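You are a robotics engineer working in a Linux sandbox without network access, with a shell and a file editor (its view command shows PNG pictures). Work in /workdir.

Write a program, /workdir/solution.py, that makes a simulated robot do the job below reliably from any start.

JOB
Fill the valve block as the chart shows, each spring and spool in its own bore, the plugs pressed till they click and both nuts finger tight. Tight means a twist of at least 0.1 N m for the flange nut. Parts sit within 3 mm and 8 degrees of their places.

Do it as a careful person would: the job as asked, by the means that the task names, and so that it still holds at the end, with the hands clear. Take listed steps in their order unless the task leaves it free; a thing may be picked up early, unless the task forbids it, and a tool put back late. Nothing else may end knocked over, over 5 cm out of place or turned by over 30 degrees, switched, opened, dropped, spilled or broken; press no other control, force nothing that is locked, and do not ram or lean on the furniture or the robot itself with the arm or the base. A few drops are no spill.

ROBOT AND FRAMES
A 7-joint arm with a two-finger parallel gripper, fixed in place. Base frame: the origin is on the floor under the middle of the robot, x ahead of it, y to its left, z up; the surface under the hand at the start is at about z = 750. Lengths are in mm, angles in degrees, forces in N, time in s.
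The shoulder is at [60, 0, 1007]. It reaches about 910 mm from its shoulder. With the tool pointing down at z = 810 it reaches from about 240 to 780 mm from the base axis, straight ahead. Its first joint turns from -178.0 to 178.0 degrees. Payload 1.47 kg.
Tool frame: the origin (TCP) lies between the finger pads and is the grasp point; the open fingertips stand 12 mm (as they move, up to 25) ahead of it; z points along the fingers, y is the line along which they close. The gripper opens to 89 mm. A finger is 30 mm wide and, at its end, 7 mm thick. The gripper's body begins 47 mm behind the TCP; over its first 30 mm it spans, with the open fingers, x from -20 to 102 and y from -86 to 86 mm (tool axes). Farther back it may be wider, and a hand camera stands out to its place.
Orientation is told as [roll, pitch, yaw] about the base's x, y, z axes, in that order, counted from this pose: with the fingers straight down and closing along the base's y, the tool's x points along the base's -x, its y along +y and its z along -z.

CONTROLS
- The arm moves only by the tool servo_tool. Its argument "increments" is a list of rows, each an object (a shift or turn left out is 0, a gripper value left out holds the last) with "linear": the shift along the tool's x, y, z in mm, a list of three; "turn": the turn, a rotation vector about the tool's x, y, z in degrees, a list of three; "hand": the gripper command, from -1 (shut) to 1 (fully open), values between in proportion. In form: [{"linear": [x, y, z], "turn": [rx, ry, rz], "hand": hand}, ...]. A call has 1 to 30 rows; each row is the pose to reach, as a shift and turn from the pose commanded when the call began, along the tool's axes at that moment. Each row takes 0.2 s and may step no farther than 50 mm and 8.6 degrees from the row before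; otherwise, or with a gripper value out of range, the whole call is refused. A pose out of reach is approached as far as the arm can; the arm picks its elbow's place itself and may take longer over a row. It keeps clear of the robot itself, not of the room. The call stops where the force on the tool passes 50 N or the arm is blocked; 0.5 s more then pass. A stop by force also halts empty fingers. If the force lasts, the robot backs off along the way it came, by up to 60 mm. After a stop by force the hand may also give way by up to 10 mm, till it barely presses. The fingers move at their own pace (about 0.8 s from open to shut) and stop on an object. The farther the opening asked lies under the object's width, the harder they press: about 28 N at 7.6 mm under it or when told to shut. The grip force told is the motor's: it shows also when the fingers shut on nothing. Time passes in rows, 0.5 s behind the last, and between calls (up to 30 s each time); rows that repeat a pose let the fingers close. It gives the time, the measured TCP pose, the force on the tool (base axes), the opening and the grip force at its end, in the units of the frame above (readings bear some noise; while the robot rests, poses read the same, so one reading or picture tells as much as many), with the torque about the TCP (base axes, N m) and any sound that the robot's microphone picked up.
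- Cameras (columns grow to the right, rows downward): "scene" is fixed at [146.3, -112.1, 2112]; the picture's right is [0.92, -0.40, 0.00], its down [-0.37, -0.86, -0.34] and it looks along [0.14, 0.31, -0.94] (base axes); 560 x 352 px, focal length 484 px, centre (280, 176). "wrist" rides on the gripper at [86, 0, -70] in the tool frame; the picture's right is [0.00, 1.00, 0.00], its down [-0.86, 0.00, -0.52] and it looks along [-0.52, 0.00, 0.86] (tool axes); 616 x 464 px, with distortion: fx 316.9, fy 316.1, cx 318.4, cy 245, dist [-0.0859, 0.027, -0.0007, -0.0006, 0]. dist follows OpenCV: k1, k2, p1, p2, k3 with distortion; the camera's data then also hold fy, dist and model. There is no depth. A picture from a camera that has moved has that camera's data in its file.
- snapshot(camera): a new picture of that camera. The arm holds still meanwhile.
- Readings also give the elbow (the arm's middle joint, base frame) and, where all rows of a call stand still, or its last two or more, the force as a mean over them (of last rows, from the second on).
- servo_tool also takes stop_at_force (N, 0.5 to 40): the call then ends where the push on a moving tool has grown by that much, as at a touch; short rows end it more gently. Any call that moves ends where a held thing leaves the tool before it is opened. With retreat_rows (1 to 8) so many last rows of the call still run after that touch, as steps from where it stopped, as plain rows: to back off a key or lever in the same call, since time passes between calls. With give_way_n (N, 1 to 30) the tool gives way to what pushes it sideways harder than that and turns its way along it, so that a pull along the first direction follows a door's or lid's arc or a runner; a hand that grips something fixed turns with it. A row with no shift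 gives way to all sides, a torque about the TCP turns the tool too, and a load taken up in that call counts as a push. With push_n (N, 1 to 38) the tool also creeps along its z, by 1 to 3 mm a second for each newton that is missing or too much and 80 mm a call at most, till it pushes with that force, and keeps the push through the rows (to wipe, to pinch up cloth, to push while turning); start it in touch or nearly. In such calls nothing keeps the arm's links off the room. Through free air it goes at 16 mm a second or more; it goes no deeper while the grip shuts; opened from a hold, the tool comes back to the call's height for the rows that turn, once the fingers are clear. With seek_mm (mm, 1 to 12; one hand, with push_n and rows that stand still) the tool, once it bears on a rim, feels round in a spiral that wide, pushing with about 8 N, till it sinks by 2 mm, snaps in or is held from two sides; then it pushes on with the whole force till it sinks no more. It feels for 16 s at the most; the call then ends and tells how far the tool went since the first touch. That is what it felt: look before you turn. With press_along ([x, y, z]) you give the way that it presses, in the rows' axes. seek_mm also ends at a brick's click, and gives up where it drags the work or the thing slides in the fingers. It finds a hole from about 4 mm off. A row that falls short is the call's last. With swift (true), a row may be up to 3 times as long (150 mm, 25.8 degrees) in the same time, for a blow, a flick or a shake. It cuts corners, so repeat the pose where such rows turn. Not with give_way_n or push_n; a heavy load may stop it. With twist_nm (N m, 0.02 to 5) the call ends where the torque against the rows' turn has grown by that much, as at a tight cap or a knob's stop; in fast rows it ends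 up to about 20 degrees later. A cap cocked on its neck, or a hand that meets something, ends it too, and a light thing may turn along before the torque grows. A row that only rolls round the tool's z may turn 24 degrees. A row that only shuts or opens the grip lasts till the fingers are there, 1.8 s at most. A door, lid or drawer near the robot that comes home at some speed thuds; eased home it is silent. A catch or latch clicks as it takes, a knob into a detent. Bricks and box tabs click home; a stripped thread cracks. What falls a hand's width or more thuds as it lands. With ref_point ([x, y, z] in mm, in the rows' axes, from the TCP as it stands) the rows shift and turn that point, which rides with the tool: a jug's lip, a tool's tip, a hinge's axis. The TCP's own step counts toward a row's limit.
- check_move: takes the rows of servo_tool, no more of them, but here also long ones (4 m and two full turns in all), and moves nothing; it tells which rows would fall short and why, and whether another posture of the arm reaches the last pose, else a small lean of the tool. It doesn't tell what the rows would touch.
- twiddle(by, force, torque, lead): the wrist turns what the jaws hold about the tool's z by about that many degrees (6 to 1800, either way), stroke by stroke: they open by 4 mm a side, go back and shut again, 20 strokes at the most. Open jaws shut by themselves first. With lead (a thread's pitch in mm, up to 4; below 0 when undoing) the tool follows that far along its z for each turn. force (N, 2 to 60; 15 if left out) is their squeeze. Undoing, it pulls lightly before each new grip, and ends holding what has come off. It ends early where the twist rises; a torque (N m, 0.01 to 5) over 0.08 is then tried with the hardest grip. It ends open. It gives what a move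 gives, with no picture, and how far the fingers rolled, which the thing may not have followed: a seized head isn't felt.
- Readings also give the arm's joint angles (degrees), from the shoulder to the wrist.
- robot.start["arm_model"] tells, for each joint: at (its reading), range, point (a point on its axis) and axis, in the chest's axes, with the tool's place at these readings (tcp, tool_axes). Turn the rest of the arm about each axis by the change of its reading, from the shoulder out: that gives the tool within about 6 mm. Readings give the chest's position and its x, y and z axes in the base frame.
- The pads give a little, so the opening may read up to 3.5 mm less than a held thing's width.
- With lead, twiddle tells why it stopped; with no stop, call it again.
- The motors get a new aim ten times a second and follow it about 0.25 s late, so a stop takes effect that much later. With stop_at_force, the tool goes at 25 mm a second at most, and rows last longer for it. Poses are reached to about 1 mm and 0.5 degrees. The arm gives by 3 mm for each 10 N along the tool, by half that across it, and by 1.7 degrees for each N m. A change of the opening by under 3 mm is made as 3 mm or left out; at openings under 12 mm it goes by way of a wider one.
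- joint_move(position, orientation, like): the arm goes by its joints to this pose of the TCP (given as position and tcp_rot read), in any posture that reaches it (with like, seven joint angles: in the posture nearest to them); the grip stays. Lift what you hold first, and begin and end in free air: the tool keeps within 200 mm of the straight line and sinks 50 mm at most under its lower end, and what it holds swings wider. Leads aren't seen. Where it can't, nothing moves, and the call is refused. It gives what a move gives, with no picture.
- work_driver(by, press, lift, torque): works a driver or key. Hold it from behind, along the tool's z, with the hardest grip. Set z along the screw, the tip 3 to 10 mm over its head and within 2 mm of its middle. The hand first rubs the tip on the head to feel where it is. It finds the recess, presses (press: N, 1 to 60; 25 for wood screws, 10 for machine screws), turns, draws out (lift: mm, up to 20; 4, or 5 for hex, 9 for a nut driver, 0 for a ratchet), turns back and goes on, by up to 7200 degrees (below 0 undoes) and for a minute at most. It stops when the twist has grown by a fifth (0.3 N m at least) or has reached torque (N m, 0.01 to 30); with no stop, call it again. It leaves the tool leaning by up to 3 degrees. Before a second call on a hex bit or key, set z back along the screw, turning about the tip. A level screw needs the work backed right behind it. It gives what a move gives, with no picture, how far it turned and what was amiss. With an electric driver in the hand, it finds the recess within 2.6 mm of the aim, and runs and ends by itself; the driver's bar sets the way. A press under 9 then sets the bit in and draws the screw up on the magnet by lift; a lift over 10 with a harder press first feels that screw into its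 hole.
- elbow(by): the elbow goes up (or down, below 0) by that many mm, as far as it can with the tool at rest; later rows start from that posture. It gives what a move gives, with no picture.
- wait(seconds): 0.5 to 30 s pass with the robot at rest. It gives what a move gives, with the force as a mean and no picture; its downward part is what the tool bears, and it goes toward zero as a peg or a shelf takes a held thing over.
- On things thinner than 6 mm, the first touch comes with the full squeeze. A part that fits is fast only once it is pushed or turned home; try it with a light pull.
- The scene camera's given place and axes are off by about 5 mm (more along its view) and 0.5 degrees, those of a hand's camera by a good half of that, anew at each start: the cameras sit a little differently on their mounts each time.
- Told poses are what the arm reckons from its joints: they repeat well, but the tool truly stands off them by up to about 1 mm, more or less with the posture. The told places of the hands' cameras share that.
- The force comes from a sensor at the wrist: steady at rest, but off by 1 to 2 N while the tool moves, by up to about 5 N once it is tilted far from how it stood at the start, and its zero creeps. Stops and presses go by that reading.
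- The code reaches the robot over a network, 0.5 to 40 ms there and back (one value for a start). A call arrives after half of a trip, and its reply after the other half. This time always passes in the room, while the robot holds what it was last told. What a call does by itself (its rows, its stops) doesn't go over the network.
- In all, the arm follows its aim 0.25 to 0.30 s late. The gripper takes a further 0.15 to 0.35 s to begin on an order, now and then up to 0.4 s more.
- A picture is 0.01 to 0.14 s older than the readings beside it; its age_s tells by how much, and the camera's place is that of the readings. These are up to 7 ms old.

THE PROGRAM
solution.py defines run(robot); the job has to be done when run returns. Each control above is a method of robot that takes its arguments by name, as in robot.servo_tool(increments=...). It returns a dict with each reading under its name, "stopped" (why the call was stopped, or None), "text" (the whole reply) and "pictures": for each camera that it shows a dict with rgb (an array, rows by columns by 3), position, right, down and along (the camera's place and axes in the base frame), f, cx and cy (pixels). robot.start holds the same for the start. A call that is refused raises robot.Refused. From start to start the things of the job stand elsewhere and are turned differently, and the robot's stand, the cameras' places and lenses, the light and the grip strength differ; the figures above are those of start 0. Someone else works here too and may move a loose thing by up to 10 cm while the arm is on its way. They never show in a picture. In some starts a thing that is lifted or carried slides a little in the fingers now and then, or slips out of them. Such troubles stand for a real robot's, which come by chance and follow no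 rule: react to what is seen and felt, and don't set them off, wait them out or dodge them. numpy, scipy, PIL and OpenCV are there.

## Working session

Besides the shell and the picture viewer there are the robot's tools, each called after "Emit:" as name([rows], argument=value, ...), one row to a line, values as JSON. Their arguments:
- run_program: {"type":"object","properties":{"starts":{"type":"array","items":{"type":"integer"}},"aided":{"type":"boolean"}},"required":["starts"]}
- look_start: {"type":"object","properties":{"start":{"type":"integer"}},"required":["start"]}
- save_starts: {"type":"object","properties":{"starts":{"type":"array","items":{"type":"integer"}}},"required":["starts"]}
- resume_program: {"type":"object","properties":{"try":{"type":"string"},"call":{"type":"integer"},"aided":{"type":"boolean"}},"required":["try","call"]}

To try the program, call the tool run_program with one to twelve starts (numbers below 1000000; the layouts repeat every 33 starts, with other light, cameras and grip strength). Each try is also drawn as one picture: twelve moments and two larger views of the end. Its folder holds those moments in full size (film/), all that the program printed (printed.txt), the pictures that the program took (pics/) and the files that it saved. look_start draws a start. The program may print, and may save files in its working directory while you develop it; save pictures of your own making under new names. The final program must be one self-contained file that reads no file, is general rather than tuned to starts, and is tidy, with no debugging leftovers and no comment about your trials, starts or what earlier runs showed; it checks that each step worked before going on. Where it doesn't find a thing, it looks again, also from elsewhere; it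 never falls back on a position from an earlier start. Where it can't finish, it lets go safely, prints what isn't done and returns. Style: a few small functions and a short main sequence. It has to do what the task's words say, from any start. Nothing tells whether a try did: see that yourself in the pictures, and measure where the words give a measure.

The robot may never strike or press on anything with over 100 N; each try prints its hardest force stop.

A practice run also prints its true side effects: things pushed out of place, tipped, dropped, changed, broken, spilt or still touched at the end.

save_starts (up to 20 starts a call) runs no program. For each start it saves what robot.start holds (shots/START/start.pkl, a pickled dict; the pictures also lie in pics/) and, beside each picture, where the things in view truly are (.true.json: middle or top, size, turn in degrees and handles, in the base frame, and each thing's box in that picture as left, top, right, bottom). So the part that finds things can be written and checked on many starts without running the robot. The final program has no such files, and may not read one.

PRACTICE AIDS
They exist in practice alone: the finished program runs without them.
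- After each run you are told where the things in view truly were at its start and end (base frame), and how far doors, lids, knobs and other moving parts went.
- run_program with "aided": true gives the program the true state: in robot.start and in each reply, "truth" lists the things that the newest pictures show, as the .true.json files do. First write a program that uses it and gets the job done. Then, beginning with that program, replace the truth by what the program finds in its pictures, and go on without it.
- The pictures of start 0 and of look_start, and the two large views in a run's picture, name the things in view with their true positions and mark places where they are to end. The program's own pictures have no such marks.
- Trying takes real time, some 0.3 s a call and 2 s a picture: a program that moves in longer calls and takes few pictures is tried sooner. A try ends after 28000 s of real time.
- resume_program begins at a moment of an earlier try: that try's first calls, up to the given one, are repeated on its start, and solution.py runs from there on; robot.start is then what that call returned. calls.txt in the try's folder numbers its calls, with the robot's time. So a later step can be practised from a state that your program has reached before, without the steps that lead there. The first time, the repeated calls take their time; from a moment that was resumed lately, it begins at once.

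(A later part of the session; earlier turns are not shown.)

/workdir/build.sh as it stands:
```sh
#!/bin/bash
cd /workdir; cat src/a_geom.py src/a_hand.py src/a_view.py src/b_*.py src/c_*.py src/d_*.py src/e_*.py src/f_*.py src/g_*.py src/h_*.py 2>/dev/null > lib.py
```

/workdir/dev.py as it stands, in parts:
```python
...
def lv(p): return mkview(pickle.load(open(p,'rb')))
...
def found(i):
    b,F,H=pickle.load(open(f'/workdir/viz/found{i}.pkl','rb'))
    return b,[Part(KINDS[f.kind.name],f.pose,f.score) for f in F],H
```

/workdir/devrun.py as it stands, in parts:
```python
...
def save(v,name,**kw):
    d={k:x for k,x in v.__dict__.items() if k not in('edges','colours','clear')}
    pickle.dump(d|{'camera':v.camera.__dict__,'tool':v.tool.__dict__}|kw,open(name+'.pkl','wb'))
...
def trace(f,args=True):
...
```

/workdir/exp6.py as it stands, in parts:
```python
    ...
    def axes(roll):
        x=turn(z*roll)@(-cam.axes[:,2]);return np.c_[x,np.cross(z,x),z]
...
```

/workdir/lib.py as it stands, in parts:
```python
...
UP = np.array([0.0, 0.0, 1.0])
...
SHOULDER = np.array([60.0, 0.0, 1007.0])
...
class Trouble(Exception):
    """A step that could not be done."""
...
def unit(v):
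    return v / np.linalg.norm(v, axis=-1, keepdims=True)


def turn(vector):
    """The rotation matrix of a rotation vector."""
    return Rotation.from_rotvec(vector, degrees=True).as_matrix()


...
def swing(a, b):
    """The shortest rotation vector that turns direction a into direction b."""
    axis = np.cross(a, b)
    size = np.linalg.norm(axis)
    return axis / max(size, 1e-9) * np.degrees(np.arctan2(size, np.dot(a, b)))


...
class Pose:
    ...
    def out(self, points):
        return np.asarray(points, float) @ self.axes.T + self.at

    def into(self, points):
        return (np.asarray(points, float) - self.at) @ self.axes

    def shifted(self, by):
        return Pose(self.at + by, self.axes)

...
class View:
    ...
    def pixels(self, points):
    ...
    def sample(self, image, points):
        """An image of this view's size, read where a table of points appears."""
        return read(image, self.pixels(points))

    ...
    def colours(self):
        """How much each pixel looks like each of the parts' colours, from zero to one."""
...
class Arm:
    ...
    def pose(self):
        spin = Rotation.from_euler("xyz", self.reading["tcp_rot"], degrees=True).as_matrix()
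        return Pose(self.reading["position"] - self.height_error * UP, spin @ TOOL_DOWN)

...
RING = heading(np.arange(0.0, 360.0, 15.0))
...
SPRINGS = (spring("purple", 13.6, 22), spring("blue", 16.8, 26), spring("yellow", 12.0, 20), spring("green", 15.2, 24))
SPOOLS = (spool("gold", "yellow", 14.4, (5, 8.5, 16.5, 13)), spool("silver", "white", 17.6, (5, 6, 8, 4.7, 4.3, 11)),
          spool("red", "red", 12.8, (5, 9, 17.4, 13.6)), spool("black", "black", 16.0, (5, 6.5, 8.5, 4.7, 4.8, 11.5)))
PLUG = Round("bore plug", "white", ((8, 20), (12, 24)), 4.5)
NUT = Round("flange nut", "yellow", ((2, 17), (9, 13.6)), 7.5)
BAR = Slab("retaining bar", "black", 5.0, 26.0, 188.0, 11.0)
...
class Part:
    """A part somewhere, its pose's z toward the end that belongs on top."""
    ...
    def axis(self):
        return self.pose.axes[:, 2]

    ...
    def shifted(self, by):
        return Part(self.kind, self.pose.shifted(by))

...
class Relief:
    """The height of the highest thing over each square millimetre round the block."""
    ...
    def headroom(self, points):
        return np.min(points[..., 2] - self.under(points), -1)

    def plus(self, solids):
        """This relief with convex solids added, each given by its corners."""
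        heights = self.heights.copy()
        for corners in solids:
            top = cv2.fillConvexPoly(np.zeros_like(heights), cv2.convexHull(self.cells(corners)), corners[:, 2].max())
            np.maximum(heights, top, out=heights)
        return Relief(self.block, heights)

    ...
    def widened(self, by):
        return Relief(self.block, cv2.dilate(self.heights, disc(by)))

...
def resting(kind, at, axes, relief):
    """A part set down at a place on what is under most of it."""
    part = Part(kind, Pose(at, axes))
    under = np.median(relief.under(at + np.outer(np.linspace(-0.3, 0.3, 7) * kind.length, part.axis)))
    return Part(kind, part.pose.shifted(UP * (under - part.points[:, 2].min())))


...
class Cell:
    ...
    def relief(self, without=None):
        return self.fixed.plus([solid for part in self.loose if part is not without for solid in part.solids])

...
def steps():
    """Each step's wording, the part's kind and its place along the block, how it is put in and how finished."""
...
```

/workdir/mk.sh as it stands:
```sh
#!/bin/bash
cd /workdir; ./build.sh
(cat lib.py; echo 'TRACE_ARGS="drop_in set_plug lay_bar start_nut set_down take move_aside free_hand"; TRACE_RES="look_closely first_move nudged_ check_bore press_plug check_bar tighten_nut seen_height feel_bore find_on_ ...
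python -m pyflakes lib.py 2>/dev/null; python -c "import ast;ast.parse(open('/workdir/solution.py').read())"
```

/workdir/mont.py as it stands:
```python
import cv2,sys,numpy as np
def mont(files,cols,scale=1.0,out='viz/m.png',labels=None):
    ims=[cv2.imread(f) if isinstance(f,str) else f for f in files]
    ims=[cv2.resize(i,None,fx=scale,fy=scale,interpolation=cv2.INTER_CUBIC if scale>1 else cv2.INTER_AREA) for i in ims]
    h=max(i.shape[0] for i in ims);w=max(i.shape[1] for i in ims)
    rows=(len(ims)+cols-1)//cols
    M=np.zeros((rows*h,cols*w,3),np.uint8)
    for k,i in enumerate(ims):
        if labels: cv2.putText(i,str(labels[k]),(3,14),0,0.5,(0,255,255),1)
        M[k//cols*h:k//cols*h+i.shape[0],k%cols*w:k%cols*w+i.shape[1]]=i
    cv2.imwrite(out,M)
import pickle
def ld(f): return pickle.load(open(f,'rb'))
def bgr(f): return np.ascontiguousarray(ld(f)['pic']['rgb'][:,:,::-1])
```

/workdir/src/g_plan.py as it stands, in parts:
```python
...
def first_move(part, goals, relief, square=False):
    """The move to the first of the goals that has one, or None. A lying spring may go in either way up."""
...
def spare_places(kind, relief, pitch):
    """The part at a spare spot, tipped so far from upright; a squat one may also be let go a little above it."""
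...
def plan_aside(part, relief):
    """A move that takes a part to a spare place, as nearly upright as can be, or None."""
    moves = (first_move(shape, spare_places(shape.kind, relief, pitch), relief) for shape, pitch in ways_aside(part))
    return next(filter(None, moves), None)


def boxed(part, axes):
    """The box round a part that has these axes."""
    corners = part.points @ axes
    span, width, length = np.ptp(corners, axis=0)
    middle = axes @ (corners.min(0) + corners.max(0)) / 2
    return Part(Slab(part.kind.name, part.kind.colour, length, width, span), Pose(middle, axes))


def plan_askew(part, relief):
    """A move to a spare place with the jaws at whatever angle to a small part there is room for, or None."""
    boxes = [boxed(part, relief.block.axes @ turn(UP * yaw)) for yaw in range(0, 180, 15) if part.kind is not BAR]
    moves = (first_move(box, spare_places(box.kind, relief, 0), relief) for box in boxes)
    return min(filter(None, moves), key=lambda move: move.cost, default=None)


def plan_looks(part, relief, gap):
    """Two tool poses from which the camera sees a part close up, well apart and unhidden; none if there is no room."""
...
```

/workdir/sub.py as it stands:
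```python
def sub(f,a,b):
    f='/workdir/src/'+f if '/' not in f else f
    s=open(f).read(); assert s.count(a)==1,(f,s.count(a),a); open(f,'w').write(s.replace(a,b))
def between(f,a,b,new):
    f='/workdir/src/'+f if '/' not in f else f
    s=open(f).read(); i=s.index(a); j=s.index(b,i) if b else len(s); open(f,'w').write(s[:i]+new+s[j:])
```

```bash
cd /workdir && cp -r src src_v4 && python - <<'EOF'
from sub import *
between('g_plan.py','def plan_askew(part, relief):','def plan_looks(','''def plan_askew(part, relief):
    """A move to a spare place with the jaws at any angle to a small part, if need be at the pads' very edge; or None."""
    boxes = [boxed(part, relief.block.axes @ turn(UP * yaw)) for yaw in range(0, 180, 15) if part.kind is not BAR]
    for shifts in ((0.0,), (-1.5, 1.5)):
        moves = [first_move(box.shifted(shift * box.pose.axes[:, 0]), spare_places(box.kind, relief, 0), relief)
                 for box in boxes for shift in shifts]
        if any(moves):
            return min(filter(None, moves), key=lambda move: move.cost)
    return None


''')
EOF
./build.sh
cat > t52.py <<'EOF'
from dev import *
import sys,time
def up(k,b,x,h): return Part(k,Pose(b.out([x,0,h+k.length/2]),b.axes))
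for L in range(int(sys.argv[1]),33,2):
    b,F,H=found(L);fixed=Relief(b,H.astype(np.float32));loose=[]
    for p in F:
        if p.kind is not BAR:
            level=unit(p.axis*(UP if abs(p.axis[2])>0.7 else 1-UP))
            p=resting(p.kind,p.pose.at,turn(swing(p.axis,level))@p.pose.axes,fixed)
        loose.append(p)
    for w,k,x,_,_ in steps():
        c=[p for p in loose if p.kind is k]
        if not c: print(L,'missing',w);continue
        p=c[0];loose.remove(p)
        R=fixed.plus([s for q in loose for s in q.solids])
        if k in SPOOLS: hs=(12-k.length,-24)
        elif k in SPRINGS: hs=(9-k.length,-8,-4,0,2,4,6,8,10)
        else: hs=(-8,) if k is PLUG else (21,) if k is BAR else (25,)
        goals=[up(k,b,x,h) for h in hs];sq=k in (NUT,BAR)
        m=first_move(p,goals,R,sq)
        if not m or (R.widened(14).headroom(p.points)<-3 and k is not BAR and m.cost>2.5) or m.cost>4.5:
            res=''
            for d in RING[::6]:
                q=p.shifted(b.axes@d*1.0)
                res+='D' if first_move(q,goals,R,sq) else 'A' if plan_aside(q,R) else 'k' if plan_askew(q,R) else '-'
            print(L,w,b.into(p.pose.at).round(1),round(p.axis[2],1),m and round(m.cost,1),res,flush=True)
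        fixed=fixed.plus(up(k,b,x,{PLUG:-8,BAR:12,NUT:17}.get(k,-70)).solids)
print('done')
EOF
export OMP_NUM_THREADS=1 OPENBLAS_NUM_THREADS=1; (python t52.py 0 > t52a.txt 2>&1 &); python t52.py 1 > t52b.txt 2>&1; while ! grep -q -E "done|Error" t52a.txt; do sleep 5; done; cat t52a.txt t52b.txt | grep -v DDDD; cat t52a.txt t52b.txt | grep -c DDDD
```

```text
Still running in the background as job /tmp/bash_jobs.1000/0aa81690fb3f (pid 13410).
```

```bash
cd /workdir && cat t52a.txt t52b.txt | grep -v DDDD; cat t52a.txt t52b.txt | grep -c DDDD; tail -qn1 t52a.txt t52b.txt
```

```text
2 yellow spring in bore 3 [105.4  -2.6 -64.8] 1.0 7.2 DDkD
2 nut 1 [210.6 130.6 -75.3] 1.0 None AAAA
6 nut 2 [-48.6 -42.6 -76.1] 1.0 None AAAA
10 nut 2 [391.5 -44.1 -74.4] 1.0 None AAAA
12 black spool in bore 4 [-244.6 -112.8  -73.9] -0.0 None AAAA
12 nut 1 [ 43.2 -44.6 -76.4] 1.0 None AAAA
14 black spool in bore 4 [-210.1 -145.4  -64. ] 0.0 None AAAA
16 silver spool in bore 2 [-149.1    4.4  -72. ] 0.0 None AAAA
3 black spool in bore 4 [152.9 303.9 -74. ] 0.0 None ----
5 nut 1 [309.   19.8 -76. ] 1.0 None AAAA
4
16 silver spool in bore 2 [-149.1    4.4  -72. ] 0.0 None AAAA
5 nut 1 [309.   19.8 -76. ] 1.0 None AAAA
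```

```bash
cd /workdir && for i in $(seq 110); do grep -q -E "done|Error" t52a.txt && grep -q -E "done|Error" t52b.txt && break; sleep 5; done; cat t52a.txt t52b.txt | grep -v DDDD; cat t52a.txt t52b.txt | grep -c DDDD
```

```text
2 yellow spring in bore 3 [105.4  -2.6 -64.8] 1.0 7.2 DDkD
2 nut 1 [210.6 130.6 -75.3] 1.0 None AAAA
6 nut 2 [-48.6 -42.6 -76.1] 1.0 None AAAA
10 nut 2 [391.5 -44.1 -74.4] 1.0 None AAAA
12 black spool in bore 4 [-244.6 -112.8  -73.9] -0.0 None AAAA
12 nut 1 [ 43.2 -44.6 -76.4] 1.0 None AAAA
14 black spool in bore 4 [-210.1 -145.4  -64. ] 0.0 None AAAA
16 silver spool in bore 2 [-149.1    4.4  -72. ] 0.0 None AAAA
26 nut 2 [ 36.6  54.6 -78. ] 1.0 None ----
28 nut 2 [ 81.2  72.  -75.2] 1.0 None ---k
done
3 black spool in bore 4 [152.9 303.9 -74. ] 0.0 None ----
5 nut 1 [309.   19.8 -76. ] 1.0 None AAAA
9 nut 2 [-12.7  73.2 -76.2] 1.0 None ----
19 nut 2 [ 75.4  91.4 -77. ] 1.0 None AAAD
21 black spool in bore 4 [145.1  22.4 -73. ] -0.0 None AAAA
23 black spool in bore 4 [-340.2  -64.   -73.7] -0.0 None AAAA
27 gold spool in bore 1 [ 18.   54.8 -76.6] 0.0 None AAAA
done
12
```

```bash
cd /workdir && cat > t53.py <<'EOF'
from dev import *
import sys
for L,xy in eval(sys.argv[1]):
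    b,F,H=found(L);fixed=Relief(b,H.astype(np.float32))
    p=min(F,key=lambda p:np.linalg.norm(b.into(p.pose.at)[:2]-xy))
    p=resting(p.kind,p.pose.at,turn(swing(p.axis,UP))@p.pose.axes,fixed) if p.kind is NUT else p
    R=fixed.plus([s for q in F if np.linalg.norm(q.pose.at[:2]-p.pose.at[:2])>1 for s in q.solids]);res=[]
    for d in RING[::6]:
        q=p.shifted(b.axes@d*1.0);m=plan_aside(q,R)
        res.append(round(m.cost,1) if m else 'k' if plan_askew(q,R) else '-')
    print(L,p.kind.name,b.into(p.pose.at).round(1),res,flush=True)
print('done')
EOF
export OMP_NUM_THREADS=1 OPENBLAS_NUM_THREADS=1; (timeout 540 python t53.py "[(26,(36,54)),(6,(-48,-42))]" > t53a.txt 2>&1 &); timeout 540 python t53.py "[(9,(-12,73)),(28,(81,72)),(12,(43,-44))]" > t53b.txt 2>&1; for i in $(seq 20); do grep -q done t53a.txt && break; sleep 2; done; cat t53a.txt t53b.txt | sed 's/np.float64//g'; cat t52a.txt t52b.txt | grep DDDD | cut -c1-80
```

```text
9 flange nut [-12.7  73.2 -76.2] [(1.3), (1.4), (1.3), (1.3)]
28 flange nut [ 81.2  72.  -75.2] [(1.3), (1.4), (1.3), (1.3)]
12 flange nut [ 43.2 -44.6 -76.4] [(1.4), (1.4), (1.4), (1.3)]
done
2 red spool in bore 3 [-70.8  30.  -52.3] 1.0 2.6 DDDD
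6 blue spring in bore 2 [  0.6 -44.  -73.2] -0.0 5.9 DDDD
12 purple spring in bore 1 [-314.  -112.   -75.1] 0.0 6.7 DDDD
14 purple spring in bore 1 [-126.1  -89.   -67. ] 1.0 2.9 DDDD
18 purple spring in bore 1 [-335.8  -97.   -74.4] 0.0 6.5 DDDD
18 gold spool in bore 1 [-70.   40.8 -59.7] 1.0 3.1 DDDD
18 plug in bore 1 [266.   48.  -71.2] 1.0 4.7 DDDD
22 purple spring in bore 1 [-331.8 -131.9  -75.2] 0.0 8.4 DDDD
13 yellow spring in bore 3 [-259.8   87.8  -72.1] 1.0 5.3 DDDD
23 red spool in bore 3 [-235.2   60.   -59.2] 1.0 5.8 DDDD
25 purple spring in bore 1 [-326.3 -119.7  -75. ] 0.0 6.7 DDDD
31 green spring in bore 4 [-101.2  -76.   -75.7] -0.0 8.2 DDDD
```

```bash
cd /workdir && grep -m6 -E "flange nut \[ ?3[0-9]|first_move" runs/024_start92/log.txt | cut -c1-220; grep -m1 -A12 "move_aside( <flange nut" runs/024_start92/log.txt | cut -c1-170;  cat > t54.py <<'EOF'
from dev import *
import time
b,F,H=found(26);print(b.at,[(p.kind.name,b.into(p.pose.at).round(1),round(p.axis[2],2)) for p in F if np.linalg.norm(b.into(p.pose.at)[:2]-[36,54])<130])
fixed=Relief(b,H.astype(np.float32))
p=min(F,key=lambda p:np.linalg.norm(b.into(p.pose.at)[:2]-[36,54]))
p=resting(p.kind,p.pose.at,turn(swing(p.axis,UP))@p.pose.axes,fixed)
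print(p.pose.at,np.linalg.norm((p.pose.at-SHOULDER)[:2]))
R=fixed.plus([s for q in F if np.linalg.norm(q.pose.at[:2]-p.pose.at[:2])>1 for s in q.solids])
for name,r in (('all',R),('fixed',fixed)):
  for d in [0*UP,*RING[::6]]:
    t=time.time();m=plan_aside(p.shifted(b.axes@d),r);print(name,d,m and m.cost,time.time()-t,flush=True)
EOF
timeout 500 python t54.py
```

```text
   <flange nut [367.4 -54.6 -77.9] ax1.00 s0.79 err[-0.   1.3  0.6]t0>
   <flange nut [ 36.7  54.7 -79.7] ax1.00 s0.66 err[-156.6  312.4   -1.2]t0>
first_move -> <move c0.5 lean 0/0 side 45/47 grip 0,-2 goal [  60.  -100.   -78.5]>
first_move -> None
look_closely -> <flange nut [ 37.   54.7 -78.5] ax1.00 s0.80 err[-0.4  0.3  0. ]t0>
move_aside( <flange nut [ 37.   54.7 -78.5] ax1.00 s0.80 err[-0.4  0.3  0. ]t0>) call 80 t106
move_aside( <flange nut [ 37.   54.7 -78.5] ax1.00 s0.80 err[-0.4  0.3  0. ]t0>) call 80 t106
 first_move -> <move c3.4 lean 0/0 side -75/107 grip 12,-2 goal [  60.  -100.   -78.5]>
 take( <flange nut [ 37.   54.7 -78.5] ax1.00 s0.80 err[-0.4  0.3  0. ]t0> <move c3.4 lean 0/0 side -75/107 grip 12,-2 goal [  60.  -100.   -78.5]>) call 80 t106
  look 19  j [-24  19  59 147]
  lower -> -0.47
 set_down( <flange nut [  60.  -100.   -78.5] ax1.00 s0.00 err[-249.5  186.6    0. ]t0> 62.06) call 89 t126
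  . elbow {'by': 300} [ 33.8  66.3 -16.1] [0.1, -0.3, -0.2] [0.04, 0.03, 0.01] gap 13.2  {'out of reach, approached as far as the arm can': 'row 1'} [49.6, 43.2, -16.3, 8
   . servo_tool {'stop_at_force': 3.0} [  63.5 -111.4  -56.2] [0.0, -0.4, 0.4] [0.04, 0.03, 0.02] gap 13.2 stopped in row 8: the force on the tool changed by as much as w
  lower -> 0.78
first_move -> <move c0.4 lean 0/0 side 45/62 grip 0,-2 goal [ 160.  -170.   -78.5]>
first_move -> <move c0.5 lean 0/0 side 47/47 grip 0,-2 goal [  60.  -100.   -78.5]>
drop_in( purple spring -54.00) call 99 t152
  look 20  j [ 29 -18  53  71]
[494.948 367.961 833.524] [('flange nut', array([ 36.6,  54.6, -78. ]), np.float64(1.0))]
[559.41  380.628 755.5  ] 627.923171783634
all [0. 0. 0.] 3.3943543310633495 1.1443321704864502
all [1. 0. 0.] 3.393850520588325 1.0774056911468506
all [0. 1. 0.] 3.39442188947918 1.0534305572509766
all [-1.  0.  0.] 3.3948586449064497 1.0610535144805908
all [-0. -1.  0.] None 13.27574634552002
fixed [0. 0. 0.] 3.378410453512329 1.1245012283325195
fixed [1. 0. 0.] 3.3779066430373046 1.0713865756988525
fixed [0. 1. 0.] 3.3784780119281597 1.0767567157745361
fixed [-1.  0.  0.] 3.3789147673554294 1.0707674026489258
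fixed [-0. -1.  0.] None 13.166073560714722
```

```bash
cd /workdir && cat > t55.py <<'EOF'
from dev import *
import time,cProfile,pstats
b,F,H=found(26)
fixed=Relief(b,H.astype(np.float32))
p=min(F,key=lambda p:np.linalg.norm(b.into(p.pose.at)[:2]-[36,54]))
p=resting(p.kind,p.pose.at,turn(swing(p.axis,UP))@p.pose.axes,fixed)
R=fixed.plus([s for q in F if np.linalg.norm(q.pose.at[:2]-p.pose.at[:2])>1 for s in q.solids])
q=p.shifted(b.axes@[0,-1,0])
for yaw in (0,90,105):
  box=boxed(q,b.axes@turn(UP*yaw))
  for s in (0,-1.5,1.5):
    t=time.time();g=spare_places(box.kind,R,0);t1=time.time()-t
    m=first_move(box.shifted(s*box.pose.axes[:,0]),g,R);print(yaw,s,box.kind,m and m.cost,round(t1,2),round(time.time()-t,1),flush=True)
EOF
timeout 500 python t55.py | sed 's/np.float64//g' | cut -c1-200
```

```text
0 0 Slab(name='flange nut', colour='yellow', length=(11.0), width=(16.999995518293076), span=(16.999995518292977), hole=0.0) None 0.01 2.1
0 -1.5 Slab(name='flange nut', colour='yellow', length=(11.0), width=(16.999995518293076), span=(16.999995518292977), hole=0.0) None 0.01 2.0
0 1.5 Slab(name='flange nut', colour='yellow', length=(11.0), width=(16.999995518293076), span=(16.999995518292977), hole=0.0) None 0.01 1.9
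90 0 Slab(name='flange nut', colour='yellow', length=(11.0), width=(16.999995518292934), span=(16.999995518293076), hole=0.0) None 0.01 1.6
90 -1.5 Slab(name='flange nut', colour='yellow', length=(11.0), width=(16.999995518292934), span=(16.999995518293076), hole=0.0) None 0.01 1.6
90 1.5 Slab(name='flange nut', colour='yellow', length=(11.0), width=(16.999995518292934), span=(16.999995518293076), hole=0.0) None 0.01 1.7
105 0 Slab(name='flange nut', colour='yellow', length=(11.0), width=(16.99999551829302), span=(16.999995518292963), hole=0.0) None 0.01 2.1
105 -1.5 Slab(name='flange nut', colour='yellow', length=(11.0), width=(16.99999551829302), span=(16.999995518292963), hole=0.0) None 0.01 2.1
105 1.5 Slab(name='flange nut', colour='yellow', length=(11.0), width=(16.99999551829302), span=(16.999995518292963), hole=0.0) 3.897363283328651 0.01 0.5
```

```bash
cd /workdir && cat t53a.txt | sed 's/np.float64//g'; cat > chaos3.py <<'EOF'
# dev only: see two hemmed-in parts a little nearer the block than they are
plan_askew=trace(plan_askew,False)
_lc=look_closely
def look_closely(cell,part):
    s=_lc(cell,part)
    if s:
        q=cell.block.into(s.pose.at)[:2]
        if s.kind is NUT and np.linalg.norm(q-[37,54.7])<3: s.pose=s.pose.shifted(-1.2*cell.block.axes[:,1])
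        if s.kind is SPRINGS[2] and np.linalg.norm(q-[105,-2])<3: s.pose=s.pose.shifted((104.6-q[0])*cell.block.axes[:,0])
    return s
_install=install
CH={'n':0}
def install(cell,kind,x,*a):
    CH['n']+=1
    if CH['n']>(5 if cell.block.at[1]<0 else 0): raise Trouble('end of the trial')
    return _install(cell,kind,x,*a)
EOF
./mk.sh chaos3.py
```

```text
26 flange nut [ 36.6  54.6 -78. ] [(3.4), (3.4), (3.4), 'k']
6 flange nut [-48.6 -42.6 -76.1] [(1.4), (1.7), (1.4), (1.4)]
done
```

Emit:
run_program(starts=[200,35,26,92], aided=true)

```text
start 200: the program ran to its end; ended at 479 s after 309 calls; force stops 0; side effects: none; picture: runs/042_start200/film.png
truly, at the start (base frame, mm): purple spring middle [487.0, 14.0, 761.0], turned 51.0 degrees; gold spool middle [652.0, 102.0, 771.0], turned 60.0 degrees; blue spring middle [391.0, 38.0, 763.0], turned 90.0 degrees; silver spool middle [685.0, -8.0, 769.0], turned 132.0 degrees; yellow spring middle [608.0, -145.0, 766.0], turned -61.0 degrees; green spring middle [700.0, 256.0, 762.0], turned -147.0 degrees; black spool middle [405.0, -116.0, 770.0], turned 4.0 degrees; retaining bar middle [535.0, -265.0, 764.0], turned -90.0 degrees; bore plug middle [453.0, -383.0, 760.0], turned -29.0 degrees; bore plug middle [599.0, -299.0, 760.0], turned -29.0 degrees; bore plug middle [546.0, -34.0, 760.0], turned -55.0 degrees; bore plug middle [467.0, -325.0, 760.0], turned -45.0 degrees; flange nut middle [456.0, -45.0, 755.0], turned 71.0 degrees; flange nut middle [740.0, -251.0, 755.0], turned 129.0 degrees
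truly, at the end (base frame, mm): gold spool middle [610.0, 14.0, 802.0], turned 134.0 degrees; silver spool middle [610.0, -22.0, 804.0], turned 174.0 degrees; yellow spring middle [610.0, -58.0, 774.0], turned -36.0 degrees; red spool middle [639.0, 31.0, 778.0], turned 82.0 degrees; green spring middle [700.0, 256.0, 762.0], turned -147.0 degrees; black spool middle [405.0, -116.0, 770.0], turned 4.0 degrees; retaining bar middle [535.0, -265.0, 764.0], turned -90.0 degrees; bore plug middle [453.0, -383.0, 760.0], turned -29.0 degrees; bore plug middle [599.0, -299.0, 760.0], turned -29.0 degrees; bore plug middle [546.0, -34.0, 760.0], turned -55.0 degrees; bore plug middle [467.0, -325.0, 760.0], turned -45.0 degrees; flange nut middle [456.0, -45.0, 755.0], turned 71.0 degrees; flange nut middle [740.0, -251.0, 755.0], turned 129.0 degrees; valve chart middle [847.0, 49.0, 908.0], turned -85.0 degrees
truly, parts that move: blue mailer right inner wall turns from 90 (shut) to 0 (open) degrees: 0 at the start, 0 to 0 on the way, 0 at the end; blue mailer right wall top turns from 90 (shut) to 0 (open) degrees: 0 at the start, 0 to 0 on the way, 0 at the end; blue mailer right front ear turns from 90 (shut) to 0 (open) degrees: -0 at the start, -0 to -0 on the way, -0 at the end; blue mailer right back ear turns from 90 (shut) to 0 (open) degrees: 0 at the start, 0 to 0 on the way, 0 at the end; blue mailer right outer wall turns from 90 (shut) to 0 (open) degrees: -0 at the start, -0 to -0 on the way, -0 at the end
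Stopped: end of the trial. Not done: red spool in bore 3, green spring in bore 4, black spool in bore 4, plug in bore 1, plug in bore 2, plug in bore 3, plug in bore 4, bar on the studs, nut 1, nut 2.

start 35: the program ran to its end; ended at 1922 s after 1122 calls; force stops 0; side effects: none; picture: runs/042_start35/film.png
truly, at the start (base frame, mm): purple spring middle [487.0, 14.0, 761.0], turned 51.0 degrees; gold spool middle [652.0, 102.0, 771.0], turned 60.0 degrees; blue spring middle [391.0, 38.0, 763.0], turned 90.0 degrees; silver spool middle [685.0, -8.0, 769.0], turned 132.0 degrees; yellow spring middle [608.0, -145.0, 766.0], turned -61.0 degrees; green spring middle [700.0, 256.0, 762.0], turned -147.0 degrees; black spool middle [405.0, -116.0, 770.0], turned 4.0 degrees; retaining bar middle [535.0, -265.0, 764.0], turned -90.0 degrees; bore plug middle [453.0, -383.0, 760.0], turned -29.0 degrees; bore plug middle [599.0, -299.0, 760.0], turned -29.0 degrees; bore plug middle [546.0, -34.0, 760.0], turned -55.0 degrees; bore plug middle [467.0, -325.0, 760.0], turned -45.0 degrees; flange nut middle [456.0, -45.0, 755.0], turned 71.0 degrees; flange nut middle [740.0, -251.0, 755.0], turned 129.0 degrees; pinion pin middle [470.0, -494.0, 772.0], turned -90.0 degrees
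truly, at the end (base frame, mm): purple spring middle [487.0, 14.0, 761.0], turned 51.0 degrees; gold spool middle [652.0, 102.0, 771.0], turned 60.0 degrees; blue spring middle [391.0, 38.0, 763.0], turned 90.0 degrees; silver spool middle [685.0, -8.0, 769.0], turned 132.0 degrees; red spool middle [639.0, 31.0, 778.0], turned 82.0 degrees; green spring middle [700.0, 256.0, 762.0], turned -147.0 degrees; black spool middle [405.0, -116.0, 770.0], turned 4.0 degrees; retaining bar middle [535.0, -265.0, 764.0], turned -90.0 degrees; bore plug middle [453.0, -383.0, 760.0], turned -29.0 degrees; bore plug middle [599.0, -299.0, 760.0], turned -29.0 degrees; bore plug middle [546.0, -34.0, 760.0], turned -55.0 degrees; bore plug middle [467.0, -325.0, 760.0], turned -45.0 degrees; flange nut middle [456.0, -45.0, 755.0], turned 71.0 degrees; flange nut middle [740.0, -251.0, 755.0], turned 129.0 degrees; valve chart middle [847.0, 49.0, 908.0], turned -85.0 degrees
truly, parts that move: blue mailer right inner wall turns from 90 (shut) to 0 (open) degrees: 0 at the start, 0 to 0 on the way, 0 at the end; blue mailer right wall top turns from 90 (shut) to 0 (open) degrees: 0 at the start, 0 to 0 on the way, 0 at the end
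Mishap: the purple spring was not found.
Mishap: the purple spring was not found.
Mishap: the purple spring was not found.
Mishap: the purple spring was not found.
Mishap: the purple spring was not found.
Mishap: the purple spring was not found.
Mishap: the purple spring was not found.
Mishap: the purple spring was not found.
Mishap: the purple spring was not found.
Stopped: the purple spring could not be fitted. Not done: purple spring in bore 1, gold spool in bore 1, blue spring in bore 2, silver spool in bore 2, yellow spring in bore 3, red spool in bore 3, green spring in bore 4, black spool in bore 4, plug in bore 1, plug in bore 2, plug in bore 3, plug in bore 4, bar on the studs, nut 1, nut 2.

start 26: the program ran to its end; ended at 184 s after 103 calls; force stops 0; side effects: none; picture: runs/042_start26/film.png
truly, at the start (base frame, mm): purple spring middle [139.0, 567.0, 761.0], turned -161.0 degrees; gold spool middle [172.0, 404.0, 771.0], turned 175.0 degrees; blue spring middle [179.0, 599.0, 763.0], turned -106.0 degrees; silver spool middle [402.0, 304.0, 769.0], turned 136.0 degrees; yellow spring middle [508.0, 62.0, 760.0], turned 4.0 degrees; red spool middle [416.0, 511.0, 772.0], turned -4.0 degrees; green spring middle [381.0, 474.0, 762.0], turned 15.0 degrees; black spool middle [208.0, 382.0, 770.0], turned 151.0 degrees; retaining bar middle [601.0, 156.0, 764.0], turned -45.0 degrees; bore plug middle [635.0, 223.0, 760.0], turned -139.0 degrees; bore plug middle [584.0, 44.0, 760.0], turned -28.0 degrees; bore plug middle [750.0, 336.0, 760.0], turned 83.0 degrees; bore plug middle [617.0, 10.0, 760.0], turned -26.0 degrees; flange nut middle [716.0, 68.0, 755.0], turned -101.0 degrees
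truly, at the end (base frame, mm): purple spring middle [139.0, 567.0, 761.0], turned -161.0 degrees; gold spool middle [172.0, 404.0, 771.0], turned 175.0 degrees; blue spring middle [179.0, 599.0, 763.0], turned -106.0 degrees; silver spool middle [402.0, 304.0, 769.0], turned 136.0 degrees; red spool middle [416.0, 511.0, 772.0], turned -4.0 degrees; green spring middle [381.0, 474.0, 762.0], turned 15.0 degrees; black spool middle [208.0, 382.0, 770.0], turned 151.0 degrees; retaining bar middle [601.0, 156.0, 764.0], turned -45.0 degrees; bore plug middle [635.0, 223.0, 760.0], turned -139.0 degrees; bore plug middle [584.0, 44.0, 760.0], turned -28.0 degrees; bore plug middle [750.0, 336.0, 760.0], turned 83.0 degrees; bore plug middle [617.0, 10.0, 760.0], turned -26.0 degrees; flange nut middle [467.0, 254.0, 755.0], turned 152.0 degrees; flange nut middle [716.0, 68.0, 755.0], turned -101.0 degrees; valve chart middle [590.0, 591.0, 908.0], turned -55.0 degrees
truly, parts that move: blue mailer right inner wall turns from 90 (shut) to 0 (open) degrees: 0 at the start, 0 to 0 on the way, 0 at the end; blue mailer right wall top turns from 90 (shut) to 0 (open) degrees: 0 at the start, 0 to 0 on the way, 0 at the end; blue mailer right front ear turns from 90 (shut) to 0 (open) degrees: -0 at the start, -0 to -0 on the way, -0 at the end
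Stopped: end of the trial. Not done: purple spring in bore 1, gold spool in bore 1, blue spring in bore 2, silver spool in bore 2, yellow spring in bore 3, red spool in bore 3, green spring in bore 4, black spool in bore 4, plug in bore 1, plug in bore 2, plug in bore 3, plug in bore 4, bar on the studs, nut 1, nut 2.

start 92: the program ran to its end; ended at 194 s after 107 calls; force stops 0; side effects: none; picture: runs/042_start92/film.png
truly, at the start (base frame, mm): purple spring middle [139.0, 567.0, 761.0], turned -161.0 degrees; gold spool middle [172.0, 404.0, 771.0], turned 175.0 degrees; blue spring middle [179.0, 599.0, 763.0], turned -106.0 degrees; silver spool middle [402.0, 304.0, 769.0], turned 136.0 degrees; yellow spring middle [508.0, 62.0, 760.0], turned 4.0 degrees; red spool middle [416.0, 511.0, 772.0], turned -4.0 degrees; green spring middle [381.0, 474.0, 762.0], turned 15.0 degrees; black spool middle [208.0, 382.0, 770.0], turned 151.0 degrees; retaining bar middle [601.0, 156.0, 764.0], turned -45.0 degrees; bore plug middle [635.0, 223.0, 760.0], turned -139.0 degrees; bore plug middle [584.0, 44.0, 760.0], turned -28.0 degrees; bore plug middle [750.0, 336.0, 760.0], turned 83.0 degrees; bore plug middle [617.0, 10.0, 760.0], turned -26.0 degrees; flange nut middle [716.0, 68.0, 755.0], turned -101.0 degrees; seal kit middle [120.0, 629.0, 759.0], turned 41.0 degrees
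truly, at the end (base frame, mm): purple spring middle [139.0, 567.0, 761.0], turned -161.0 degrees; gold spool middle [172.0, 404.0, 771.0], turned 175.0 degrees; blue spring middle [179.0, 599.0, 763.0], turned -106.0 degrees; silver spool middle [402.0, 304.0, 769.0], turned 136.0 degrees; red spool middle [416.0, 511.0, 772.0], turned -4.0 degrees; green spring middle [381.0, 474.0, 762.0], turned 15.0 degrees; black spool middle [208.0, 382.0, 770.0], turned 151.0 degrees; retaining bar middle [601.0, 156.0, 764.0], turned -45.0 degrees; bore plug middle [635.0, 223.0, 760.0], turned -139.0 degrees; bore plug middle [584.0, 44.0, 760.0], turned -28.0 degrees; bore plug middle [750.0, 336.0, 760.0], turned 83.0 degrees; bore plug middle [617.0, 10.0, 760.0], turned -26.0 degrees; flange nut middle [467.0, 255.0, 755.0], turned -28.0 degrees; flange nut middle [716.0, 68.0, 755.0], turned -101.0 degrees; valve chart middle [590.0, 591.0, 908.0], turned -55.0 degrees
truly, parts that move: blue mailer right inner wall turns from 90 (shut) to 0 (open) degrees: 0 at the start, 0 to 0 on the way, 0 at the end; blue mailer right wall top turns from 90 (shut) to 0 (open) degrees: 0 at the start, 0 to 0 on the way, 0 at the end
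Stopped: end of the trial. Not done: purple spring in bore 1, gold spool in bore 1, blue spring in bore 2, silver spool in bore 2, yellow spring in bore 3, red spool in bore 3, green spring in bore 4, black spool in bore 4, plug in bore 1, plug in bore 2, plug in bore 3, plug in bore 4, bar on the studs, nut 1, nut 2.
```

```bash
cd /workdir; grep -v " look [0-9]" runs/042_start35/log.txt | head -48 | cut -c1-150; for s in 200 26 92; do grep -A8 plan_askew runs/042_start$s/log.txt | grep -E "plan_askew|take|lower|TROUB" | cut -c1-170; done
```

```text
look 1  j [-4  5 24 -9]
look 2  j [-3  0 66 89]
look 3  j [-6  2 67 78]
look 4  j [ 16  -5  66 -90]
survey [-1.19 -1.16 -1.16 -0.18  0.16 -0.31  2.14] [610.09 -39.59 834.  ]
 find_on_block -> <gold spool [ 13.  -18.6   8.4] ax0.03 s0.21 err[ -60.6 -154.6   70.9]t0>
 find_on_block -> <silver spool [  0.6 -19.4  19.5] ax-1.00 s0.11 err[-94.3 -32.2  84. ]t0>
 find_on_block -> <green spring [82.6  0.6 20.2] ax0.03 s0.21 err[ -89.5 -378.2   92.2]t0>
 find_on_block -> <yellow spring [72.6 15.4 18.6] ax0.16 s0.32>
 find_on_block -> <flange nut [53.6 17.4  6.1] ax-0.13 s0.29 err[171.4 -48.2  84.6]t0>
 find_on_block -> <red spool [-70.2 -14.    7. ] ax0.03 s0.14>
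 find_on_block -> <blue spring [16.4  2.   7.8] ax0.00 s0.20 err[221.  -94.   78.8]t0>
 find_on_block -> <purple spring [17.8 -0.   9.2] ax0.13 s0.21 err[123.  -71.4  82.2]t0>
 find_on_block -> <bore plug [37.6 22.6 12. ] ax0.09 s0.20 err[ 86.6 -43.2  86. ]t0>
 find_on_block -> <black spool [-33.4 -23.8  21.1] ax-1.00 s0.12 err[181.3 109.8  84.6]t0>
look 13  j [-20   8  56  84]
look 14  j [-7  3 56 -2]
look 15  j [ -9   4  57 -10]
look 16  j [  1   0  57 -98]
 . servo_tool {'stop_at_force': 3.0} [-0.2 -0.1 24.4] [-0.2, -0.1, 0.8] [0.0, 0.01, -0.01] gap 0.0 stopped in row 8: the force on the tool changed by 
lower -> 4.08
measure [0.09 0.1  0.  ] 0.05 0.08214285714279868 [-0.82 -1.11 -0.95 -0.15  0.07 -0.4   2.11]
drop_in( purple spring -54.00) call 67 t110
 survey [-0.82 -1.11 -0.95 -0.15  0.07 -0.4   2.11] [610.18 -39.68 834.  ]
  . elbow {'by': 300} [281.4  51.3 140.7] [0.1, -0.4, 0.2] [0.05, 0.01, -0.01] gap 88.8  {'out of reach, approached as far as the arm can': 'row 1'} [
  . elbow {'by': 300} [-327.5   51.1  141.4] [0.2, -0.4, 0.4] [0.06, 0.03, -0.01] gap 88.8  {'out of reach, approached as far as the arm can': 'row 1'
  find_on_block -> <gold spool [-18.5  11.7   5.4] ax0.00 s0.20 err[ -30.1 -123.2   67.9]t0>
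  find_on_block -> <silver spool [83.9 -8.8  9.4] ax0.03 s0.11 err[ -83.7 -115.6   73.9]t0>
  find_on_block -> <green spring [56.1 12.   9.4] ax0.19 s0.25 err[ -77.8 -351.8   81.4]t0>
  find_on_block -> <yellow spring [81.9 -6.8 21. ] ax0.09 s0.30>
  find_on_block -> <flange nut [51.1 18.4  7.3] ax0.19 s0.30 err[172.6 -45.8  85.8]t0>
  find_on_block -> <red spool [-75.7  11.3   7. ] ax0.09 s0.15>
  find_on_block -> <blue spring [53.9 11.4  9.6] ax0.19 s0.24 err[ 230.6 -131.6   80.6]t0>
  find_on_block -> <purple spring [-11.1 -13.3   7.4] ax-0.19 s0.28 err[109.9 -42.6  80.4]t0>
  find_on_block -> <bore plug [-80.1  -0.   22. ] ax1.00 s0.17 err[64.3 74.4 96. ]t0>
  find_on_block -> <black spool [-26.3  -5.5  10.4] ax-0.16 s0.12 err[199.7 102.6  73.9]t0>
 survey [-0.82 -1.11 -0.95 -0.15  0.07 -0.4   2.11] [610.18 -39.68 834.  ]
  . elbow {'by': 300} [-139.  -148.6  142.3] [0.0, -0.2, 0.3] [0.03, 0.01, -0.03] gap 88.8  {'out of reach, approached as far as the arm can': 'row 1'
  . elbow {'by': 300} [ 110.2 -217.9  141.3] [0.2, -0.3, 0.3] [0.04, 0.04, -0.02] gap 88.8  {'out of reach, approached as far as the arm can': 'row 1'
  . elbow {'by': 300} [309.9 -17.6 143.4] [0.3, -0.3, 0.5] [0.04, 0.06, -0.02] gap 88.8  {'out of reach, approached as far as the arm can': 'row 1'} [
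  find_on_block -> <gold spool [-71.1  15.3   8.4] ax0.03 s0.21 err[-26.4 -70.6  70.9]t0>
  find_on_block -> <silver spool [73.7 21.9 10. ] ax-0.03 s0.17 err[ -53.  -105.4   74.5]t0>
  find_on_block -> <green spring [58.3 10.4  8.8] ax0.03 s0.33 err[ -79.4 -354.    80.8]t0>
  find_on_block -> <yellow spring [51.9 19.8  4.8] ax-0.06 s0.34>
  find_on_block -> <flange nut [-72.5  16.5   9.1] ax0.03 s0.38 err[170.8  77.8  87.6]t0>
  find_on_block -> <red spool [-69.9  15.9   5.2] ax0.03 s0.16>
  find_on_block -> <blue spring [59.3  9.9 10.2] ax-0.03 s0.33 err[ 229.  -137.    81.2]t0>
  find_on_block -> <purple spring [58.1 11.8  6.2] ax0.03 s0.34 err[ 135.  -111.8   79.2]t0>
  plan_askew -> <move c5.2 lean 8/8 side 165/168 grip 12,3 goal [ 60.  -99.9 -74. ]>
  take( <yellow spring [104.6  -2.1 -68. ] ax1.00 s0.65 err[0.3 0.5 0. ]t0> <move c5.2 lean 8/8 side 165/168 grip 12,3 goal [ 60.  -99.9 -74. ]>) call 221 t329
   lower -> -0.51
   lower -> 0.97
 plan_askew -> <move c3.6 lean 0/0 side -75/-13 grip 12,-3 goal [ 59.9 -99.9 -78.5]>
 take( <flange nut [ 37.   53.6 -78.5] ax1.00 s0.79 err[-1.  -0.3  0. ]t0> <move c3.6 lean 0/0 side -75/-13 grip 12,-3 goal [ 59.9 -99.9 -78.5]>) call 80 t108
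  lower -> -0.44
  lower -> 1.10
 plan_askew -> <move c3.6 lean 0/0 side -75/167 grip 12,-3 goal [  60.  -100.   -78.5]>
 take( <flange nut [ 37.   53.6 -78.5] ax1.00 s0.80 err[-1.3 -0.5  0. ]t0> <move c3.6 lean 0/0 side -75/167 grip 12,-3 goal [  60.  -100.   -78.5]>) call 80 t103
  lower -> 0.46
  lower -> 0.90
```

```bash
cd /workdir && cat > t56.py <<'EOF'
from dev import *
from PIL import Image
tiles=[];at=np.array([487,14,761.])
for f in sorted(glob.glob('runs/042_start35/v*.pkl'))[:30]:
    v=lv(f);px=v.pixels(at)
    if 30<px[0]<580 and 30<px[1]<430 and v.sample(v.clear,at[None,None])[0,0]>.5:
        im=cv2.resize(cv2.getRectSubPix(v.rgb,(60,60),tuple(map(float,px))),None,fx=3,fy=3,interpolation=cv2.INTER_CUBIC)
        c=cv2.resize(cv2.getRectSubPix((255*v.colours['purple']).astype(np.uint8),(60,60),tuple(map(float,px))),None,fx=3,fy=3)
        rgb=cv2.getRectSubPix(v.rgb,(7,7),tuple(map(float,px))).mean((0,1));h=colorsys.rgb_to_hsv(*rgb)
        print(f[-8:-4],rgb.round(),round(h[0]*360),round(h[1],2))
        cv2.putText(im,f[-8:-4],(2,14),0,0.5,(255,0,0),1);tiles.append(np.vstack([im,np.dstack([c]*3)]))
Image.fromarray(np.hstack(tiles[:7])).save('m.png')
EOF
python t56.py
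```

```text
v001 [145.  48.  86.] 337 0.67
v002 [184.  61. 111.] 336 0.67
v003 [198.  74. 118.] 339 0.63
v004 [125.  39.  74.] 336 0.69
v005 [125.  31.  76.] 331 0.75
v009 [199.  73. 118.] 339 0.63
v011 [153.  46.  97.] 332 0.7
v012 [59. 13. 27.] 341 0.79
v013 [169.  57. 105.] 334 0.66
v014 [172.  62. 105.] 336 0.64
v015 [146.  50.  89.] 336 0.66
v016 [197.  71. 119.] 337 0.64
v017 [111.  33.  67.] 334 0.7
v024 [87. 21. 48.] 336 0.76
v025 [140.  40.  86.] 332 0.71
v029 [160.  56.  93.] 339 0.65
```

View /workdir/m.png

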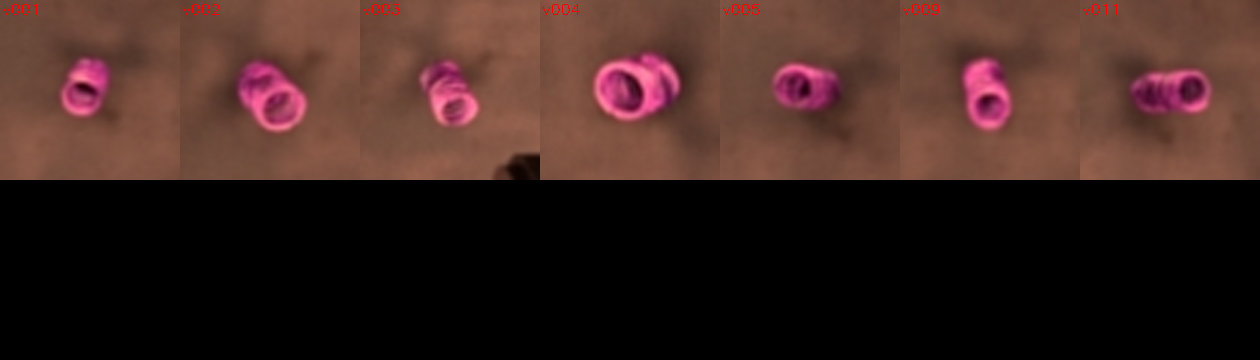

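```bash
cd /workdir && python - <<'EOF'
from dev import *
from PIL import Image
fs=sorted(glob.glob('runs/042_start35/v*.pkl'))
a=[lv(fs[i]).rgb for i in (0,4,8)]
sc=sorted(glob.glob('runs/042_start35/pics/*scene*.png'));print(sc[:2])
s=cv2.resize(np.array(Image.open(sc[0]).convert('RGB')),(616,464)) if sc else 0*a[0]
Image.fromarray(np.vstack([np.hstack(a[:2]),np.hstack([a[2],s])])).save('m2.png')
print(np.median(a[1],(0,1)))
EOF
ls runs | grep start35; ls shots | tr '\n' ' '
```

```text
['runs/042_start35/pics/000_scene.png']
[126.  81.  60.]
042_start35
0 1 10 11 12 13 14 15 16 17 18 19 2 20 21 22 23 24 25 26 27 28 29 3 30 31 32 33 34 35 4 5 6 7 8 9 
```

View /workdir/m2.png

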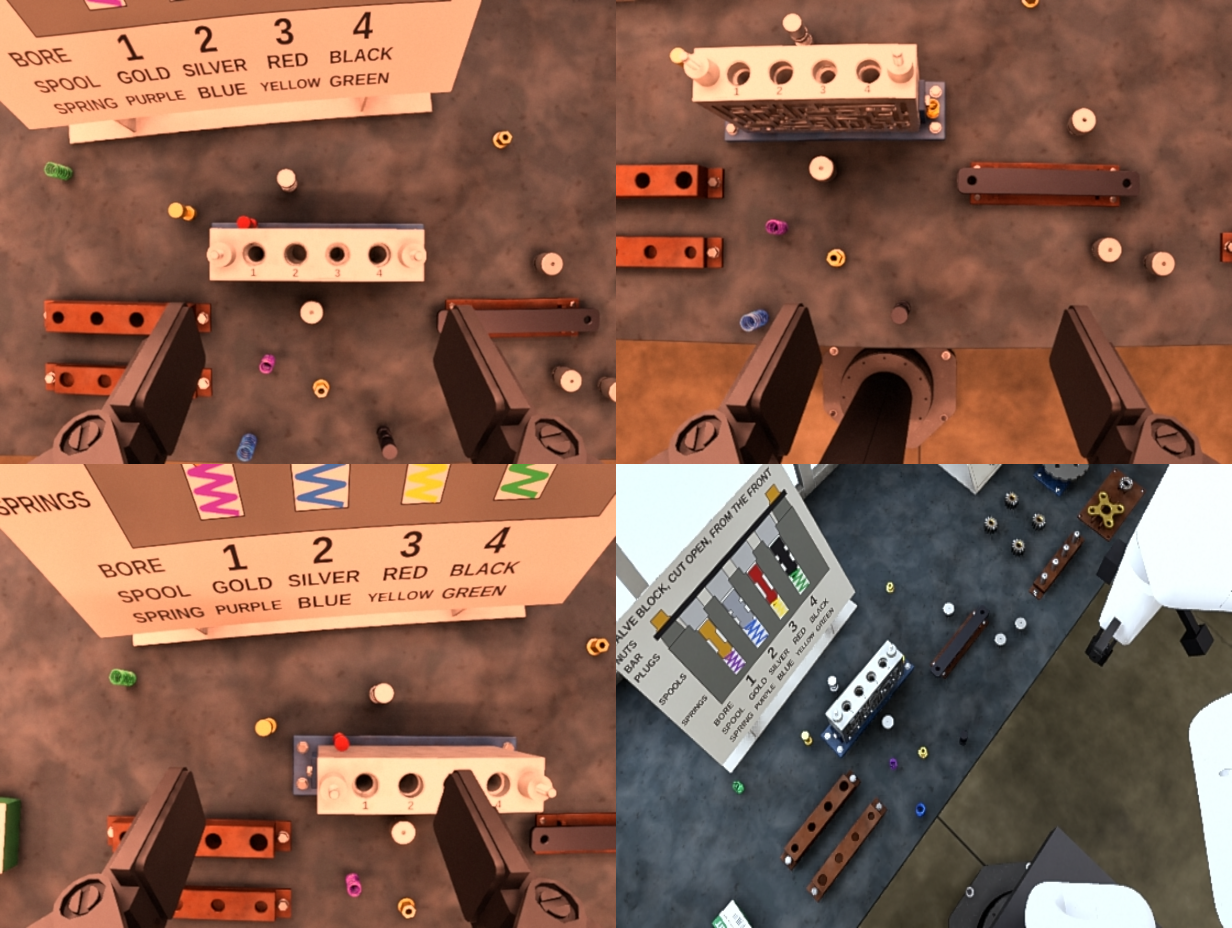

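```bash
cd /workdir; cat > t57.py <<'EOF'
import glob,numpy as np,cv2
from PIL import Image
rows=[]
for d in sorted(glob.glob('runs/0[2-4]*_start*')):
    fs=sorted(glob.glob(d+'/pics/*_wrist.png'),key=lambda f:int(f.split('/')[-1].split('_')[0]))
    if len(fs)<6: continue
    im=np.array(Image.open(fs[1]).convert('RGB')).astype(float)
    m=np.median(im[250:300,200:420],(0,1))
    rows.append((np.log(m[0]/m[1]),np.log(m[2]/m[1]),m[1],d[5:]))
a=np.array([r[:3] for r in rows]);print(len(rows),np.percentile(a,[0,2,10,50,90,98,100],axis=0).round(2))
for r in sorted(rows,key=lambda r:-np.hypot(*(np.array(r[:2])-np.median(a[:,:2],0))))[:8]: print(np.round(r[:3],2),r[3])
ims=[cv2.resize(np.array(Image.open(glob.glob(f'shots/{i}/pics/*wrist.png')[0]).convert('RGB')),(176,132)) for i in range(36)]
Image.fromarray(np.vstack([np.hstack(ims[i:i+9]) for i in range(0,36,9)])).save('m.png')
EOF
python t57.py
```

```text
101 [[-1.90e-01 -2.90e-01  3.10e+01]
 [-1.80e-01 -1.30e-01  3.40e+01]
 [-1.30e-01 -3.00e-02  4.90e+01]
 [-7.00e-02  5.00e-02  6.60e+01]
 [ 1.00e-02  1.20e-01  1.03e+02]
 [ 5.00e-02  1.50e-01  1.88e+02]
 [ 4.20e-01  1.70e-01  1.89e+02]]
[  0.42  -0.29 139.  ] 042_start35
[ 1.0e-02 -1.3e-01  7.3e+01] 026_start101
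[ 1.0e-02 -1.3e-01  7.3e+01] 037_start101
[ 7.00e-02 -6.00e-02  1.47e+02] 022_start51
[-0.19  0.17 70.  ] 038_start132
[ 1.0e-02 -9.0e-02  9.8e+01] 026_start119
[ 5.0e-02 -4.0e-02  8.6e+01] 024_start72
[-0.17  0.15 72.5 ] 026_start133
```

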